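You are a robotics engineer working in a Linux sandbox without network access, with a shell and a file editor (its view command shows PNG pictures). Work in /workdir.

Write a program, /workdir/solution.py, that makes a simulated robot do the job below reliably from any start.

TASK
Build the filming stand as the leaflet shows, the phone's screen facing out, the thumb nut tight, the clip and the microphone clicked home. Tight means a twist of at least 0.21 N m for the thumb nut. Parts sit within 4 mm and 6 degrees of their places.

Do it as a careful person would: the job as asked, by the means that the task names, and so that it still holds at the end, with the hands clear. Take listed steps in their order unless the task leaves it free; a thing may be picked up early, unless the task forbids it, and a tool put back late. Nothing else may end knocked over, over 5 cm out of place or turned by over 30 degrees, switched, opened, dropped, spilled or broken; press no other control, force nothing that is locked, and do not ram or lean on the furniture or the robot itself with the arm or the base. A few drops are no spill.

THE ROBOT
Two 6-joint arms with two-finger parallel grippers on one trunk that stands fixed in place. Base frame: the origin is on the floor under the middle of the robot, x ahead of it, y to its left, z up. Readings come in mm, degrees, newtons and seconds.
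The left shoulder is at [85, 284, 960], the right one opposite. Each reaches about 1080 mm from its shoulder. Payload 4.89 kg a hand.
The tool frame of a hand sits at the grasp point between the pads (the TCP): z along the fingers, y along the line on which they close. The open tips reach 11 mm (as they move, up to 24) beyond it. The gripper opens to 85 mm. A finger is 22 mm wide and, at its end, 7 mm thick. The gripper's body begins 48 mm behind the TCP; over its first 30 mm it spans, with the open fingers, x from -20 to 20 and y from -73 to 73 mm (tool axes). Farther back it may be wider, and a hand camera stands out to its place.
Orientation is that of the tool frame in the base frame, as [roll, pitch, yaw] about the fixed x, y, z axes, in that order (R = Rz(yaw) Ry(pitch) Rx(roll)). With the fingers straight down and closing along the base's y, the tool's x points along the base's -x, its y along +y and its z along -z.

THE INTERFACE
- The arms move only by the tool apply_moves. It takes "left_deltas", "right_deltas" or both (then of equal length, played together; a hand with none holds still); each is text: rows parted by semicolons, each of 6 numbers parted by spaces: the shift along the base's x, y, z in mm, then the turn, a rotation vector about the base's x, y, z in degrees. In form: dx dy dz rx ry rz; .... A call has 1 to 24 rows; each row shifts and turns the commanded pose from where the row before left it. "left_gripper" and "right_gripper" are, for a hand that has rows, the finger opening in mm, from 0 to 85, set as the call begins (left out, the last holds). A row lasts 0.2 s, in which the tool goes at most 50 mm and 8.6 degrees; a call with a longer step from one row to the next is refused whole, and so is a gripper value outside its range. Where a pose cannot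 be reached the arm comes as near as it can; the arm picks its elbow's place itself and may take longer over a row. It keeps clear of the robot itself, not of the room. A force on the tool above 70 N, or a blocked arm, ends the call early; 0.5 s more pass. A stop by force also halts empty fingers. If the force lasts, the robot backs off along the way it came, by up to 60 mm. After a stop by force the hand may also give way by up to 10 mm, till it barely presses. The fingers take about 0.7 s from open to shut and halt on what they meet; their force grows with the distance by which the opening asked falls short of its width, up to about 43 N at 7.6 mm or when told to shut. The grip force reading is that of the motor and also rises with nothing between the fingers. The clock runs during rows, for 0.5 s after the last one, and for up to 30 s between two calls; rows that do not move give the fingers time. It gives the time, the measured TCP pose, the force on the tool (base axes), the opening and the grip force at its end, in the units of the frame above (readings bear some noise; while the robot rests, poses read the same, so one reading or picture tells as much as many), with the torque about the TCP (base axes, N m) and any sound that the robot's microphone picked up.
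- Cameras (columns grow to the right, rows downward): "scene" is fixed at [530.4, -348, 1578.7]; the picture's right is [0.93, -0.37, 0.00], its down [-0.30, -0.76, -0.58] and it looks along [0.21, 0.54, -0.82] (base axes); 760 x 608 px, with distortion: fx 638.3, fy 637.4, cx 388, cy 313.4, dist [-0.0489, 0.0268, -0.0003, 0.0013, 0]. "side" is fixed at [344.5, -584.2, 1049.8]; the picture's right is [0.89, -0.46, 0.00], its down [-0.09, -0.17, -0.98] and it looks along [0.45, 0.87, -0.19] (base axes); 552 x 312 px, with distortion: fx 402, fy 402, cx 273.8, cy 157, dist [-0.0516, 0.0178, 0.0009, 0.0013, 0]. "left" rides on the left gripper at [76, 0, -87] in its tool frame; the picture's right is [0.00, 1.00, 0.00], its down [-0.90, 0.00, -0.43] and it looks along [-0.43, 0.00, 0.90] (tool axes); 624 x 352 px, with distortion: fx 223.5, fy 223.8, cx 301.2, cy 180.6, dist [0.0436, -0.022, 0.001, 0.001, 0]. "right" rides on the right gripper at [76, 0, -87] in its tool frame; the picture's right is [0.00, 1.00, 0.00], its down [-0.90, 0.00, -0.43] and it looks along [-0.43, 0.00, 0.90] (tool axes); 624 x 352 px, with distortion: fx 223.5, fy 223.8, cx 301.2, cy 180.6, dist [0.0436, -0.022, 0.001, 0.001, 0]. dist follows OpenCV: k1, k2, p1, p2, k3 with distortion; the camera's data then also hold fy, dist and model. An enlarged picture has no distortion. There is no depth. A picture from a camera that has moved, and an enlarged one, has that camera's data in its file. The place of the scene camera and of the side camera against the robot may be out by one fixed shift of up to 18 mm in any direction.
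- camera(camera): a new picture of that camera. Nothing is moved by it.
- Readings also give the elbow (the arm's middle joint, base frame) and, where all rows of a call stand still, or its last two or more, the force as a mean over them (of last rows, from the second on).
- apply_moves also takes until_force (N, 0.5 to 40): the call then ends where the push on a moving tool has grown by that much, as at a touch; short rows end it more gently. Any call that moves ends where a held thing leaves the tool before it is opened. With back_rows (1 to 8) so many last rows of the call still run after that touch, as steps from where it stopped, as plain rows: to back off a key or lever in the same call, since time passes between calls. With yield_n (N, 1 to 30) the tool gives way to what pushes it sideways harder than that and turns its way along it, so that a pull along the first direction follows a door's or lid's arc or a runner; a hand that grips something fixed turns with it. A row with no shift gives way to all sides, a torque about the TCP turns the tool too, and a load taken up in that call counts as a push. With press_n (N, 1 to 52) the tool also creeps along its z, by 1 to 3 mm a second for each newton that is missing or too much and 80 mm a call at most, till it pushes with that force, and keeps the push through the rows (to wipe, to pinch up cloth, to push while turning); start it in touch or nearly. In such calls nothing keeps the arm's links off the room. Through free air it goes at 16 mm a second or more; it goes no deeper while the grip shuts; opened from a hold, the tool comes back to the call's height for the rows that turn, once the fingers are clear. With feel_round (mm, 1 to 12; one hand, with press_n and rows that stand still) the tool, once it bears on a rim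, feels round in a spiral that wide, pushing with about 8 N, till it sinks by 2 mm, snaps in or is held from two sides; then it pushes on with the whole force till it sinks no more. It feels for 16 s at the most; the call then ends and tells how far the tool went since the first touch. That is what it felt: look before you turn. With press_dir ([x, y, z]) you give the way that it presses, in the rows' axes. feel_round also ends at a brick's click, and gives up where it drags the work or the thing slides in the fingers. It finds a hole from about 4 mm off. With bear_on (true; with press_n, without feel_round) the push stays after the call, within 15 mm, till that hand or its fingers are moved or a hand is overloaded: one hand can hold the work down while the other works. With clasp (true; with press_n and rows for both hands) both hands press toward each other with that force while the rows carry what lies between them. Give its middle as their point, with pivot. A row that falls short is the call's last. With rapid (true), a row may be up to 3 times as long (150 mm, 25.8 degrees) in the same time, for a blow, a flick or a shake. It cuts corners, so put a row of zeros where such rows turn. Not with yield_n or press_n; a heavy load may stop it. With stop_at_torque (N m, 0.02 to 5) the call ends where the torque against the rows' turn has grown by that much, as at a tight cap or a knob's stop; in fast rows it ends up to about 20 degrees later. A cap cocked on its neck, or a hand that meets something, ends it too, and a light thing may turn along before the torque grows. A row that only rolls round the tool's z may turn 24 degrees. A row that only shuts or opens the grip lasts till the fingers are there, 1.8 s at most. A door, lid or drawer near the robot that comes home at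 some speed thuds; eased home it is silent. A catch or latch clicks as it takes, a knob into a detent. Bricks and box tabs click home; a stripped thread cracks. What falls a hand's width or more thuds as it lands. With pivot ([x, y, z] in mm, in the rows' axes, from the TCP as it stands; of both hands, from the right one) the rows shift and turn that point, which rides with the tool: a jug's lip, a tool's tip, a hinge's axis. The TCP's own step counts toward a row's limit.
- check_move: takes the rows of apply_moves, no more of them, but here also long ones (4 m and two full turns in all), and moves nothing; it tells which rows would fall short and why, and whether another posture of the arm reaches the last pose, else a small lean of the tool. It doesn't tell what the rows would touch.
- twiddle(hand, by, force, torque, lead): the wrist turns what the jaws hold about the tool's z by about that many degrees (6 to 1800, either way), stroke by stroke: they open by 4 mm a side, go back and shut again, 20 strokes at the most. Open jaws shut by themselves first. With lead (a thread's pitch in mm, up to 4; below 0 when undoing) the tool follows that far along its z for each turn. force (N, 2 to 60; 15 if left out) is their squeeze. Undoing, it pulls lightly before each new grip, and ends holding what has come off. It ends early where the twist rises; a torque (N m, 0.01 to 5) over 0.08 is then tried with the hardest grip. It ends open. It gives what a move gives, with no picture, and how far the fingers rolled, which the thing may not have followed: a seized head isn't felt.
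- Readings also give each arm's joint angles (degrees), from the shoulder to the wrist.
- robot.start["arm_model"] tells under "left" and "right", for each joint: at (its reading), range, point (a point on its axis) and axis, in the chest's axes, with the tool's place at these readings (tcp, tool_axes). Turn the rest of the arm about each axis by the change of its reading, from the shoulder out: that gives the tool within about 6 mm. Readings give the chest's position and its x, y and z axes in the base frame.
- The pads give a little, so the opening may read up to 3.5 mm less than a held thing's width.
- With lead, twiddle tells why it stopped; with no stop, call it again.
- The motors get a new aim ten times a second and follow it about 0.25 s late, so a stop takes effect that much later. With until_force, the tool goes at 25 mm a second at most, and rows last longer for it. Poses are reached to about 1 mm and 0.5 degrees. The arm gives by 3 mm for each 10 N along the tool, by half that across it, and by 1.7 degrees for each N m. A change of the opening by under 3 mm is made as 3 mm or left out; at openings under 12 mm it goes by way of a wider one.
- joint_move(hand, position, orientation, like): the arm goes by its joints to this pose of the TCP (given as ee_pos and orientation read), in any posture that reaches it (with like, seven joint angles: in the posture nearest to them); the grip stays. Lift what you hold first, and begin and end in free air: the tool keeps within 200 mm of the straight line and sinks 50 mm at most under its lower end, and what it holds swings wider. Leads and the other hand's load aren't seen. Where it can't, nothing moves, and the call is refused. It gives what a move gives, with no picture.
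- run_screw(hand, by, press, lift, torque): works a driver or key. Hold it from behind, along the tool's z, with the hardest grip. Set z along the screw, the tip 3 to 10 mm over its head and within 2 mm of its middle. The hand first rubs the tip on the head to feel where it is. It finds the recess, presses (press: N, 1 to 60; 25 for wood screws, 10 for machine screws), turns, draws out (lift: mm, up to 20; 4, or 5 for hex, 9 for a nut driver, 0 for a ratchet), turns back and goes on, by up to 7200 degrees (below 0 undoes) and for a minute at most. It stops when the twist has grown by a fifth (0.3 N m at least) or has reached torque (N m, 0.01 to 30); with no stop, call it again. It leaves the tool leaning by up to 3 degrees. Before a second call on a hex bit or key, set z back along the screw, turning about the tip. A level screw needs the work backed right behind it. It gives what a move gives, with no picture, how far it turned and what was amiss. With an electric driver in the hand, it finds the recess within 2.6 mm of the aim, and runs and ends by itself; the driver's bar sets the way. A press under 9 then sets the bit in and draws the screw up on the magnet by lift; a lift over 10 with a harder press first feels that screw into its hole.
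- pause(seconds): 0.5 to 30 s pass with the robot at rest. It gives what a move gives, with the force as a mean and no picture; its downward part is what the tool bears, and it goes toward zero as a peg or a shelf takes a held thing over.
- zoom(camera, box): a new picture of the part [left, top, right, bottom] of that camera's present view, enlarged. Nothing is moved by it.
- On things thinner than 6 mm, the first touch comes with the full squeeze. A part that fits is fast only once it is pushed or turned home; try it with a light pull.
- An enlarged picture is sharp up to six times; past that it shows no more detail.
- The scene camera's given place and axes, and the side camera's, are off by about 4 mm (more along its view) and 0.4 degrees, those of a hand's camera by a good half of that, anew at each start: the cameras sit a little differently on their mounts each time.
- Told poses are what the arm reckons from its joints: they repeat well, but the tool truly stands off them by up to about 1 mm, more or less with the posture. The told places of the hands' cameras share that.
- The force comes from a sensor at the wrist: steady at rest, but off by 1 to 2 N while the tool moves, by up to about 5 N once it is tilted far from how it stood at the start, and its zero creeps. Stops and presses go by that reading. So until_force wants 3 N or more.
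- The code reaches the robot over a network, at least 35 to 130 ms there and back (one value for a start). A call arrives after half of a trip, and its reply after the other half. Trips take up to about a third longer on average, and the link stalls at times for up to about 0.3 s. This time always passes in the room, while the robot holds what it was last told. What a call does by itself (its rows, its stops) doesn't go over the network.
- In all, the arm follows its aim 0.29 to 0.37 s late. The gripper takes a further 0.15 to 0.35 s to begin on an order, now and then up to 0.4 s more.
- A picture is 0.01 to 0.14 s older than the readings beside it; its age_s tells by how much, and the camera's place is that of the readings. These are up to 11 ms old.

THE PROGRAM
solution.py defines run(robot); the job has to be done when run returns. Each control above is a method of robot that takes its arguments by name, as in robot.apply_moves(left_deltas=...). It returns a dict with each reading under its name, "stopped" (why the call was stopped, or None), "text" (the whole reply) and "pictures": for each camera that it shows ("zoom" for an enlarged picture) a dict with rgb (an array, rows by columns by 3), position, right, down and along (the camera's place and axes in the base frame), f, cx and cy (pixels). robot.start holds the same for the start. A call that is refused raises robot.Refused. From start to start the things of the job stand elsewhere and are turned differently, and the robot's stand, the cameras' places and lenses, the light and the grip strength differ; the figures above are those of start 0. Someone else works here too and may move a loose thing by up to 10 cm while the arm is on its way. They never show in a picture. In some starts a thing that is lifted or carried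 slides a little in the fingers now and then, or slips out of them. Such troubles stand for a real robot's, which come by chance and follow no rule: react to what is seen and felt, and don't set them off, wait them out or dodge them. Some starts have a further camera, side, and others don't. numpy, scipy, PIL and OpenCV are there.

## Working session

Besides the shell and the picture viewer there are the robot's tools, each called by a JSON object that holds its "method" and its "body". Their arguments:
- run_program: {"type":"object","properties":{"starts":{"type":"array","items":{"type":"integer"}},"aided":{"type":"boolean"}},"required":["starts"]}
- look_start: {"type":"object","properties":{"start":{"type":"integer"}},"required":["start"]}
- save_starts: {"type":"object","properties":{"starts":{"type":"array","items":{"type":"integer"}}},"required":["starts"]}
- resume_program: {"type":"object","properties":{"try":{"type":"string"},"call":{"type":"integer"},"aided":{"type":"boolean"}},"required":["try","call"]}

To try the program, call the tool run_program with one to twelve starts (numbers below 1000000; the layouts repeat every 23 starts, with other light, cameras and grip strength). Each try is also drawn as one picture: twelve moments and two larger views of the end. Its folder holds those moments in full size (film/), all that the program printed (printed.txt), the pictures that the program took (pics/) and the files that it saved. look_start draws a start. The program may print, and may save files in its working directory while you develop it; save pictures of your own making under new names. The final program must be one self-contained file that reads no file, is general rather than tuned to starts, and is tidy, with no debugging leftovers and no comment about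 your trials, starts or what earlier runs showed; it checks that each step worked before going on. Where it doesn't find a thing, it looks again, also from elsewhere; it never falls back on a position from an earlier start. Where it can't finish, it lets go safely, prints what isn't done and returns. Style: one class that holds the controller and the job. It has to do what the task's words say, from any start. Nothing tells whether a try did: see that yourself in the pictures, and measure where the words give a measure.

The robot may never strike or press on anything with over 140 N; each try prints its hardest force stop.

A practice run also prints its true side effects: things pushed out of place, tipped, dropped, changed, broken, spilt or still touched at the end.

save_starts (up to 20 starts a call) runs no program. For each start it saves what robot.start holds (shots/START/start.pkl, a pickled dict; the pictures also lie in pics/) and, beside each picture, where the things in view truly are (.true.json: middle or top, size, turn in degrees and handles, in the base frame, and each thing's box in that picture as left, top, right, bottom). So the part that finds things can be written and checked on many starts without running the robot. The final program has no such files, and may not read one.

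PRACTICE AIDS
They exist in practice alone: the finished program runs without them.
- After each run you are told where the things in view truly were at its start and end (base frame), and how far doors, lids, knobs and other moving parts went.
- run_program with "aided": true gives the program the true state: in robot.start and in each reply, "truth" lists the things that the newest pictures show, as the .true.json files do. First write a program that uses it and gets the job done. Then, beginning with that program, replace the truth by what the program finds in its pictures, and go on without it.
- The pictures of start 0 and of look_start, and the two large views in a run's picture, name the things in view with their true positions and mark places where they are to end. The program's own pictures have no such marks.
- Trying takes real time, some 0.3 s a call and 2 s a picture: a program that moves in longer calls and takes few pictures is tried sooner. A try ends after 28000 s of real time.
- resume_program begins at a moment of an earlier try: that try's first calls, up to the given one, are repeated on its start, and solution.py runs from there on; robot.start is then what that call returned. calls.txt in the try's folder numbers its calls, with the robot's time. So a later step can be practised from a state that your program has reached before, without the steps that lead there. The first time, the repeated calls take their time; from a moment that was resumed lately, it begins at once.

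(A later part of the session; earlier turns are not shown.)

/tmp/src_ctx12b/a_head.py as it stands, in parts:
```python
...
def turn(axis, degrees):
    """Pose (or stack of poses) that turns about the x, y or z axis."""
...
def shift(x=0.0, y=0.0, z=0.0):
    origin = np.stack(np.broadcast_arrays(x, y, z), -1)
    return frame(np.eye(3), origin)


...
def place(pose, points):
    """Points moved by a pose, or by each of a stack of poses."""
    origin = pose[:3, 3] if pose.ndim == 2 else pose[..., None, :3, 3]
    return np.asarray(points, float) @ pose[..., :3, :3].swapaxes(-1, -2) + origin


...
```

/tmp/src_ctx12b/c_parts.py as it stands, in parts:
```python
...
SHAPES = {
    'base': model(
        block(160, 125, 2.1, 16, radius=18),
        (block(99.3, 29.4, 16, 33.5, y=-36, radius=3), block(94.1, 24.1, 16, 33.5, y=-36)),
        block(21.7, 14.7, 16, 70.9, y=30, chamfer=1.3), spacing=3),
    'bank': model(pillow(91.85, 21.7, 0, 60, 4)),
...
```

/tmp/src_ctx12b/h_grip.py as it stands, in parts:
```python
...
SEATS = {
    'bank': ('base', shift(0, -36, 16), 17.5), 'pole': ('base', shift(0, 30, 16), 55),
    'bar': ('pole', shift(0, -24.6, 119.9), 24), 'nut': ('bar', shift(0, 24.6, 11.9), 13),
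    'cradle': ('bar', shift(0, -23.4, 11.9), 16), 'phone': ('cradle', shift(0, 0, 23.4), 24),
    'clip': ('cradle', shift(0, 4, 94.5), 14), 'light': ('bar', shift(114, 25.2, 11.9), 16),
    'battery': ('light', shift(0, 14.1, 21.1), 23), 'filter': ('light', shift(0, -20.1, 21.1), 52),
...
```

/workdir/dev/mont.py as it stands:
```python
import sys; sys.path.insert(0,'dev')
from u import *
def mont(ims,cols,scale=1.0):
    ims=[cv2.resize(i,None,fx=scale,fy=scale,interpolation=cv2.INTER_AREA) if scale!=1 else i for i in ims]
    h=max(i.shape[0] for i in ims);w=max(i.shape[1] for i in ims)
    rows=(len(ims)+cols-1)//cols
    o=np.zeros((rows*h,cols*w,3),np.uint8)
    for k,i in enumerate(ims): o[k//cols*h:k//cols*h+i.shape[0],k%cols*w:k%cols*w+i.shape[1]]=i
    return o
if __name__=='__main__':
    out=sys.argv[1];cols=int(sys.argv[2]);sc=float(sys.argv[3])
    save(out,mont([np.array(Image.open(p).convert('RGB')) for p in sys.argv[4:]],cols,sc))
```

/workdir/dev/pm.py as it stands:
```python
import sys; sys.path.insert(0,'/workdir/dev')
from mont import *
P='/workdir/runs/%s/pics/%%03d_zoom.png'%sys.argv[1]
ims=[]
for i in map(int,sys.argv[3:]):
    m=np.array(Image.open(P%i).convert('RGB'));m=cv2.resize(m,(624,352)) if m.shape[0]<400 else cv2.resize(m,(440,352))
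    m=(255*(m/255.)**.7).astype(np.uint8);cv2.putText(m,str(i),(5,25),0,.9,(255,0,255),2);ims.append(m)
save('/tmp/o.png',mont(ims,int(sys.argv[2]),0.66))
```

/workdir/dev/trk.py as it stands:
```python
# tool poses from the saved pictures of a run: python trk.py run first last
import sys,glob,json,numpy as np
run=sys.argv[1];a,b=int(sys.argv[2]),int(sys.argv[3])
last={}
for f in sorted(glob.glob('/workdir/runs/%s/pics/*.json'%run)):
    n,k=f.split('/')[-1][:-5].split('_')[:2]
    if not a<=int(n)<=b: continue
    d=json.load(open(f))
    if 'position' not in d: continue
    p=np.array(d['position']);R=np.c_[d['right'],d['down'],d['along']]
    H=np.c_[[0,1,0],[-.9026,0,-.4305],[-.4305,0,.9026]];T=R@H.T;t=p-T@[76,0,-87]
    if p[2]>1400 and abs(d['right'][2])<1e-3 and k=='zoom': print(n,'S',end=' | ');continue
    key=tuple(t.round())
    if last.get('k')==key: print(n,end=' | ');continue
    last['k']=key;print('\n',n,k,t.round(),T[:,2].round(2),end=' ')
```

View /workdir/runs/039_start383248/film.png

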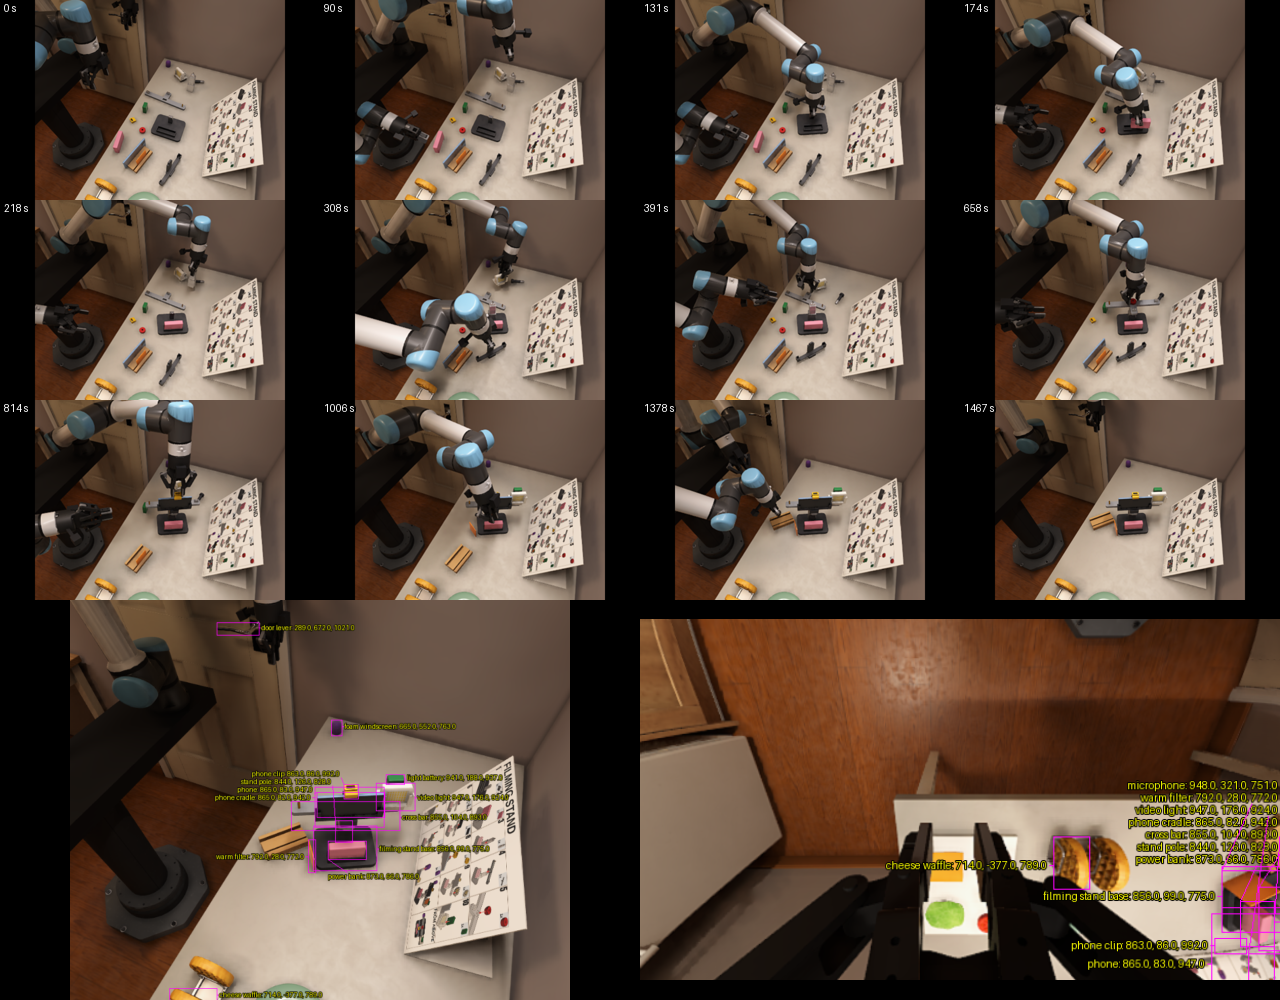

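```bash
cd /workdir && python dev/trk.py 039_start383248 780 1100 | cut -c1-100 | head -50; python dev/pm.py 039_start383248 4 522 525 539 544 551 567 570 589 615 619 645 649 727 728 730 745; cat > /tmp/ends.txt <<'EOF'
493536 606 -618 -54 | 577 -639 786 | 630 -600 828 | 610 -615 893 | 630 -600 896 | 591 -628 942 | 591 -629 947 | 594 -626 991 | 698 -692 925 | 709 -684 938 | 681 -705 941 | 563 -508 930 | 564 -508 966
299720 612 -630 162 | 623 -596 786 | 602 -658 828 | 610 -635 893 | 602 -658 897 | 617 -612 942 | 617 -612 947 | 615 -615 991 | 493 -625 924 | 489 -637 938 | 498 -604 940 | 710 -693 931 | 710 -693 966
364788 822 128 -103 | 787 136 786 | 851 121 828 | 827 126 893 | 850 121 897 | 804 132 942 | 804 132 947 | 807 130 991 | 827 9 925 | 840 7 938 | 807 13 941 | 877 232 931 | 876 232 966
293399 824 84 -105 | 790 93 786 | 853 76 828 | 829 83 893 | 853 76 897 | 806 89 942 | 807 89 947 | 810 88 991 | 824 -34 925 | 838 -38 938 | 804 -29 941 | 883 186 930 | 882 185 966
175736 838 51 42 | 862 25 786 | 818 73 828 | 835 55 893 | 819 73 897 | 851 37 942 | 851 38 947 | 848 40 991 | 902 151 925 | 893 161 938 | 916 135 941 | 734 -3 931 | 734 -3 966
442923 800 141 1 | 801 104 786 | 800 171 828 | 800 146 893 | 800 170 897 | 802 122 942 | 802 123 947 | 802 126 992 | 914 175 924 | 914 189 937 | 914 154 940 | 686 168 931 | 686 168 967
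720134 786 112 -3 | 784 76 786 | 787 142 828 | 786 117 893 | 787 141 897 | 785 93 942 | 786 94 947 | 786 97 991 | 901 138 925 | 902 151 938 | 901 117 941 | 674 146 930 | 674 147 966
843239 893 114 32 | 913 84 786 | 878 140 828 | 891 119 893 | 878 139 897 | 904 99 942 | 905 99 947 | 902 102 991 | 975 201 925 | 967 212 938 | 986 184 941 | 781 80 931 | 781 80 966
923789 861 87 27 | 878 56 786 | 848 114 828 | 860 92 893 | 849 114 897 | 871 71 942 | 871 71 947 | 870 74 991 | 950 166 924 | 944 178 937 | 960 147 940 | 747 63 931 | 748 63 967
360758 827 52 69 | 861 39 786 | 799 63 828 | 822 54 893 | 799 63 896 | 844 46 942 | 845 45 947 | 841 47 991 | 838 170 925 | 825 174 938 | 857 162 941 | 759 -44 931 | 759 -43 966
221580 865 79 12 | 872 44 786 | 859 108 828 | 864 84 893 | 859 108 897 | 870 60 942 | 870 61 947 | 869 64 991 | 970 134 924 | 966 147 938 | 974 114 940 | 748 83 931 | 748 83 966
EOF
cat > dev/t74.py <<'EOF'
from vis import *
for l in open('/tmp/ends.txt'):
    p=[list(map(float,x.split())) for x in l.split('|')];s,x,y,yaw=p[0];P={'base':shift(x,y,740)@turn('z',yaw)};out=[]
    for (n,(h,seat,_)),t in zip(SEATS.items(),p[1:]):
        P[n]=P[h]@seat;out.append(np.linalg.norm(place(P[n],SHAPES[n].middle)-t))
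    print(int(s),np.round(out,1))
EOF
cd dev; OMP_NUM_THREADS=1 python t74.py
```

```text
780 S | 781 S | 
 782 zoom [667. 149. 932.] [ 0.52 -0.14 -0.84] 
 783 zoom [639. -74. 912.] [ 0.31 -0.08 -0.95] 784 S | 
 786 zoom [612.  86. 898.] [ 0.73 -0.3  -0.61] 
 788 zoom [666. 347. 933.] [ 0.53  0.14 -0.84] 
 789 zoom [667. 347. 933.] [ 0.53  0.14 -0.84] 790 | 791 | 792 S | 793 S | 794 S | 795 S | 
 796 zoom [639. -74. 912.] [ 0.31 -0.08 -0.95] 797 S | 
 799 zoom [665.  91. 886.] [ 0.63 -0.48 -0.61] 
 801 zoom [777. 196. 892.] [ 0.22 -0.52 -0.83] 802 | 803 | 804 | 805 S | 806 S | 807 S | 808 S | 
 809 zoom [639. -74. 912.] [ 0.31 -0.08 -0.95] 810 S | 
 813 zoom [ 549. -186.  888.] [ 0.14  0.52 -0.84] 
 815 zoom [ 746. -246.  886.] [ 0.38  0.38 -0.84] 816 | 817 | 818 | 819 S | 820 S | 821 S | 822 S | 
 823 zoom [777. 196. 892.] [ 0.22 -0.52 -0.83] 
 824 zoom [ 746. -246.  886.] [ 0.38  0.38 -0.84] 825 S | 
 827 zoom [629.  48. 870.] [ 0.73 -0.3  -0.61] 
 829 zoom [767. 394. 983.] [ 0.3  -0.07 -0.95] 830 | 
 831 zoom [767. 393. 983.] [ 0.3  -0.07 -0.95] 832 | 833 S | 834 S | 835 S | 836 S | 
 838 zoom [662. 107. 933.] [ 0.54 -0.   -0.84] 839 | 840 | 841 | 842 S | 843 S | 844 S | 845 S | 846
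 847 zoom [ 746. -246.  886.] [ 0.38  0.38 -0.84] 848 S | 
 850 zoom [ 618. -105.  901.] [ 0.47  0.27 -0.84] 
 861 zoom [714. 151. 887.] [ 0.   -0.54 -0.84] 862 | 863 | 864 | 
 866 zoom [503. 104. 983.] [ 0.52 -0.14 -0.84] 
 867 zoom [504. 104. 983.] [ 0.52 -0.14 -0.84] 868 | 869 | 870 S | 871 S | 872 S | 873 S | 
 874 zoom [503. 104. 983.] [ 0.52 -0.14 -0.84] 
 876 zoom [679.  45. 837.] [ 0.13  0.22 -0.97] 877 S | 
 879 zoom [725. 165. 853.] [-0.3  -0.73 -0.62] 
 881 zoom [780. 399. 985.] [ 0.04 -0.01 -1.  ] 
 882 zoom [780. 398. 985.] [ 0.04 -0.01 -1.  ] 883 | 884 | 885 S | 886 S | 887 S | 888 S | 
 890 zoom [ 801. -569.  911.] [ 0.3   0.09 -0.95] 
 892 zoom [739. -28. 933.] [ 0.27  0.47 -0.84] 893 | 894 | 895 | 896 S | 897 S | 898 S | 899 S | 
 900 zoom [ 802. -569.  911.] [ 0.3   0.09 -0.95] 
 902 zoom [ 801. -393.  937.] [ 0.25 -0.15 -0.95] 
 904 zoom [ 746. -246.  886.] [ 0.38  0.38 -0.84] 905 | 906 | 907 | 908 S | 909 S | 910 S | 911 S | 
 912 zoom [739. -28. 933.] [ 0.27  0.47 -0.84] 
 913 zoom [ 746. -246.  886.] [ 0.38  0.38 -0.84] 914 S | 
 916 zoom [610.  56. 906.] [ 0.52  0.14 -0.84] 
 918 zoom [844. 290. 966.] [-0.08  0.29 -0.95] 919 | 920 | 921 | 922 S | 923 S | 924 S | 925 S | 
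 926 zoom [ 746. -246.  886.] [ 0.38  0.38 -0.84] 927 S | 
 929 zoom [772. 175. 898.] [-0.32 -0.53 -0.78] 
 932 zoom [667.  67. 933.] [ 0.52  0.14 -0.84] 933 | 934 | 935 | 936 S | 937 S | 938 S | 939 S | 940
 941 zoom [ 746. -245.  886.] [ 0.38  0.38 -0.84] 942 S | 
 944 zoom [637. 117. 906.] [ 0.47 -0.27 -0.84] 
 947 zoom [ 667. -214.  932.] [ 0.52  0.14 -0.84] 
 948 zoom [ 667. -214.  931.] [ 0.52  0.14 -0.84] 
 949 zoom [ 667. -214.  932.] [ 0.52  0.14 -0.84] 950 | 951 S | 952 S | 953 S | 954 S | 
 955 zoom [637. 117. 906.] [ 0.47 -0.27 -0.84] 
 956 zoom [ 667. -214.  932.] [ 0.52  0.14 -0.84] 
 958 zoom [ 859. -551.  894.] [ 0.47  0.27 -0.84] 
493536 [0.2 0.5 0.5 0.5 0.7 0.8 1.1 0.6 1.3 1.6 0.5 1. ]
299720 [0.3 0.9 0.4 1.1 1.  1.1 2.3 1.6 1.5 2.5 1.9 1.5]
364788 [0.1 0.3 0.8 1.4 0.5 0.6 2.  1.4 1.3 2.  1.4 1.2]
293399 [0.8 0.2 0.5 0.7 0.7 0.7 1.1 0.6 1.3 1.3 0.7 1.6]
175736 [0.8 0.3 0.7 1.3 1.1 1.1 1.3 1.1 1.4 1.2 1.6 1.1]
442923 [1.1 0.5 0.5 1.3 2.  1.7 2.8 1.5 1.6 0.6 1.8 2. ]
720134 [0.1 0.6 0.6 1.3 1.  1.  1.5 1.5 1.3 1.4 2.  1.2]
843239 [1.1 1.1 1.  1.2 1.5 2.5 1.8 1.8 1.6 2.3 1.8 1.3]
923789 [1.3 0.7 1.5 1.8 1.8 1.9 2.8 1.4 1.8 2.5 2.1 3. ]
360758 [0.4 0.2 0.2 0.4 0.5 1.4 1.3 1.5 1.7 1.6 1.6 1.3]
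221580 [0.5 0.4 0.4 0.8 1.9 1.4 1.9 1.4 1.8 1.1 2.3 1.9]
```

View /tmp/o.png

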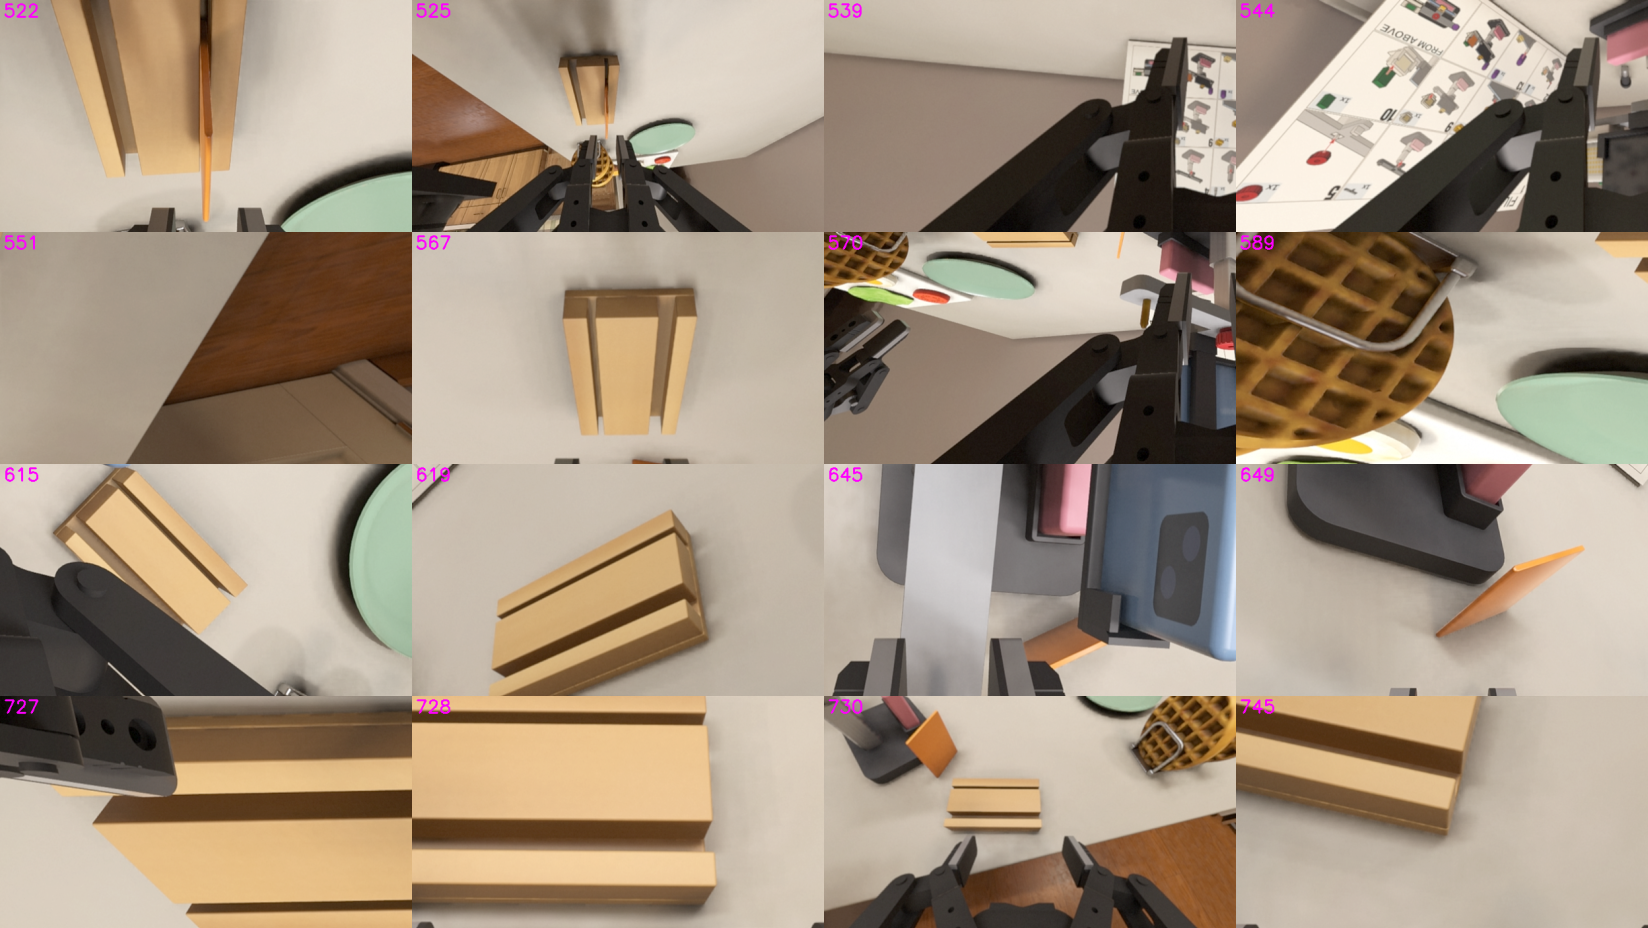

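```bash
cd /workdir; cmp solution.py /tmp/final_v2.py && echo same; python -c "import ast;ast.parse(open('solution.py').read());print('parses')"; wc -l solution.py; grep -nE "open\(|pickle|truth|np\.load|imread|imwrite|\.save\(" solution.py | head; ls -d */ | head -30; find . -maxdepth 2 -type d -name '039*' | sort
```

```text
same
parses
2532 solution.py
dev/
pics/
runs/
shots/
src/
start0/
./runs/039_start175736
./runs/039_start221580
./runs/039_start293399
./runs/039_start299720
./runs/039_start360758
./runs/039_start364788
./runs/039_start383248
./runs/039_start442923
./runs/039_start493536
./runs/039_start720134
./runs/039_start843239
./runs/039_start923789
```

```bash
cd /workdir; for d in $(find . -maxdepth 2 -type d -name '039*' | sort); do echo "== $d"; ls $d | tr '\n' ' '; echo; cat $d/printed.txt | head -20; wc -l $d/calls.txt; done; d=$(find . -maxdepth 2 -type d -name '039*' | sort | head -1); head -20 $d/calls.txt | cut -c1-250
```

```text
== ./runs/039_start175736
calls.txt film film.png pics printed.txt solution.py 
637 ./runs/039_start175736/calls.txt
== ./runs/039_start221580
calls.txt film film.png pics printed.txt solution.py 
591 ./runs/039_start221580/calls.txt
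== ./runs/039_start293399
calls.txt film film.png pics printed.txt solution.py 
520 ./runs/039_start293399/calls.txt
== ./runs/039_start299720
calls.txt film film.png pics printed.txt solution.py 
465 ./runs/039_start299720/calls.txt
== ./runs/039_start360758
calls.txt film film.png pics printed.txt solution.py 
587 ./runs/039_start360758/calls.txt
== ./runs/039_start364788
calls.txt film film.png pics printed.txt solution.py 
728 ./runs/039_start364788/calls.txt
== ./runs/039_start383248
calls.txt film film.png pics printed.txt solution.py 
Stopped: the filter is nowhere to be seen. Not mounted: filter, mic, foam
911 ./runs/039_start383248/calls.txt
== ./runs/039_start442923
calls.txt film film.png pics printed.txt solution.py 
633 ./runs/039_start442923/calls.txt
== ./runs/039_start493536
calls.txt film film.png pics printed.txt solution.py 
442 ./runs/039_start493536/calls.txt
== ./runs/039_start720134
calls.txt film film.png pics printed.txt solution.py 
564 ./runs/039_start720134/calls.txt
== ./runs/039_start843239
calls.txt film film.png pics printed.txt solution.py 
585 ./runs/039_start843239/calls.txt
== ./runs/039_start923789
calls.txt film film.png pics printed.txt solution.py 
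799 ./runs/039_start923789/calls.txt
1 0.1 s zoom
2 0.1 s zoom
3 0.2 s zoom
4 0.3 s zoom
5 0.7 s zoom
6 0.8 s zoom
7 0.9 s zoom
8 0.9 s zoom
9 1.1 s zoom
10 1.2 s zoom
11 1.3 s zoom
12 1.4 s zoom
13 12.3 s apply_moves
14 13.3 s apply_moves
15 13.4 s zoom
16 13.5 s zoom
17 13.5 s zoom
18 13.6 s zoom
19 16.2 s apply_moves
20 16.2 s zoom
```

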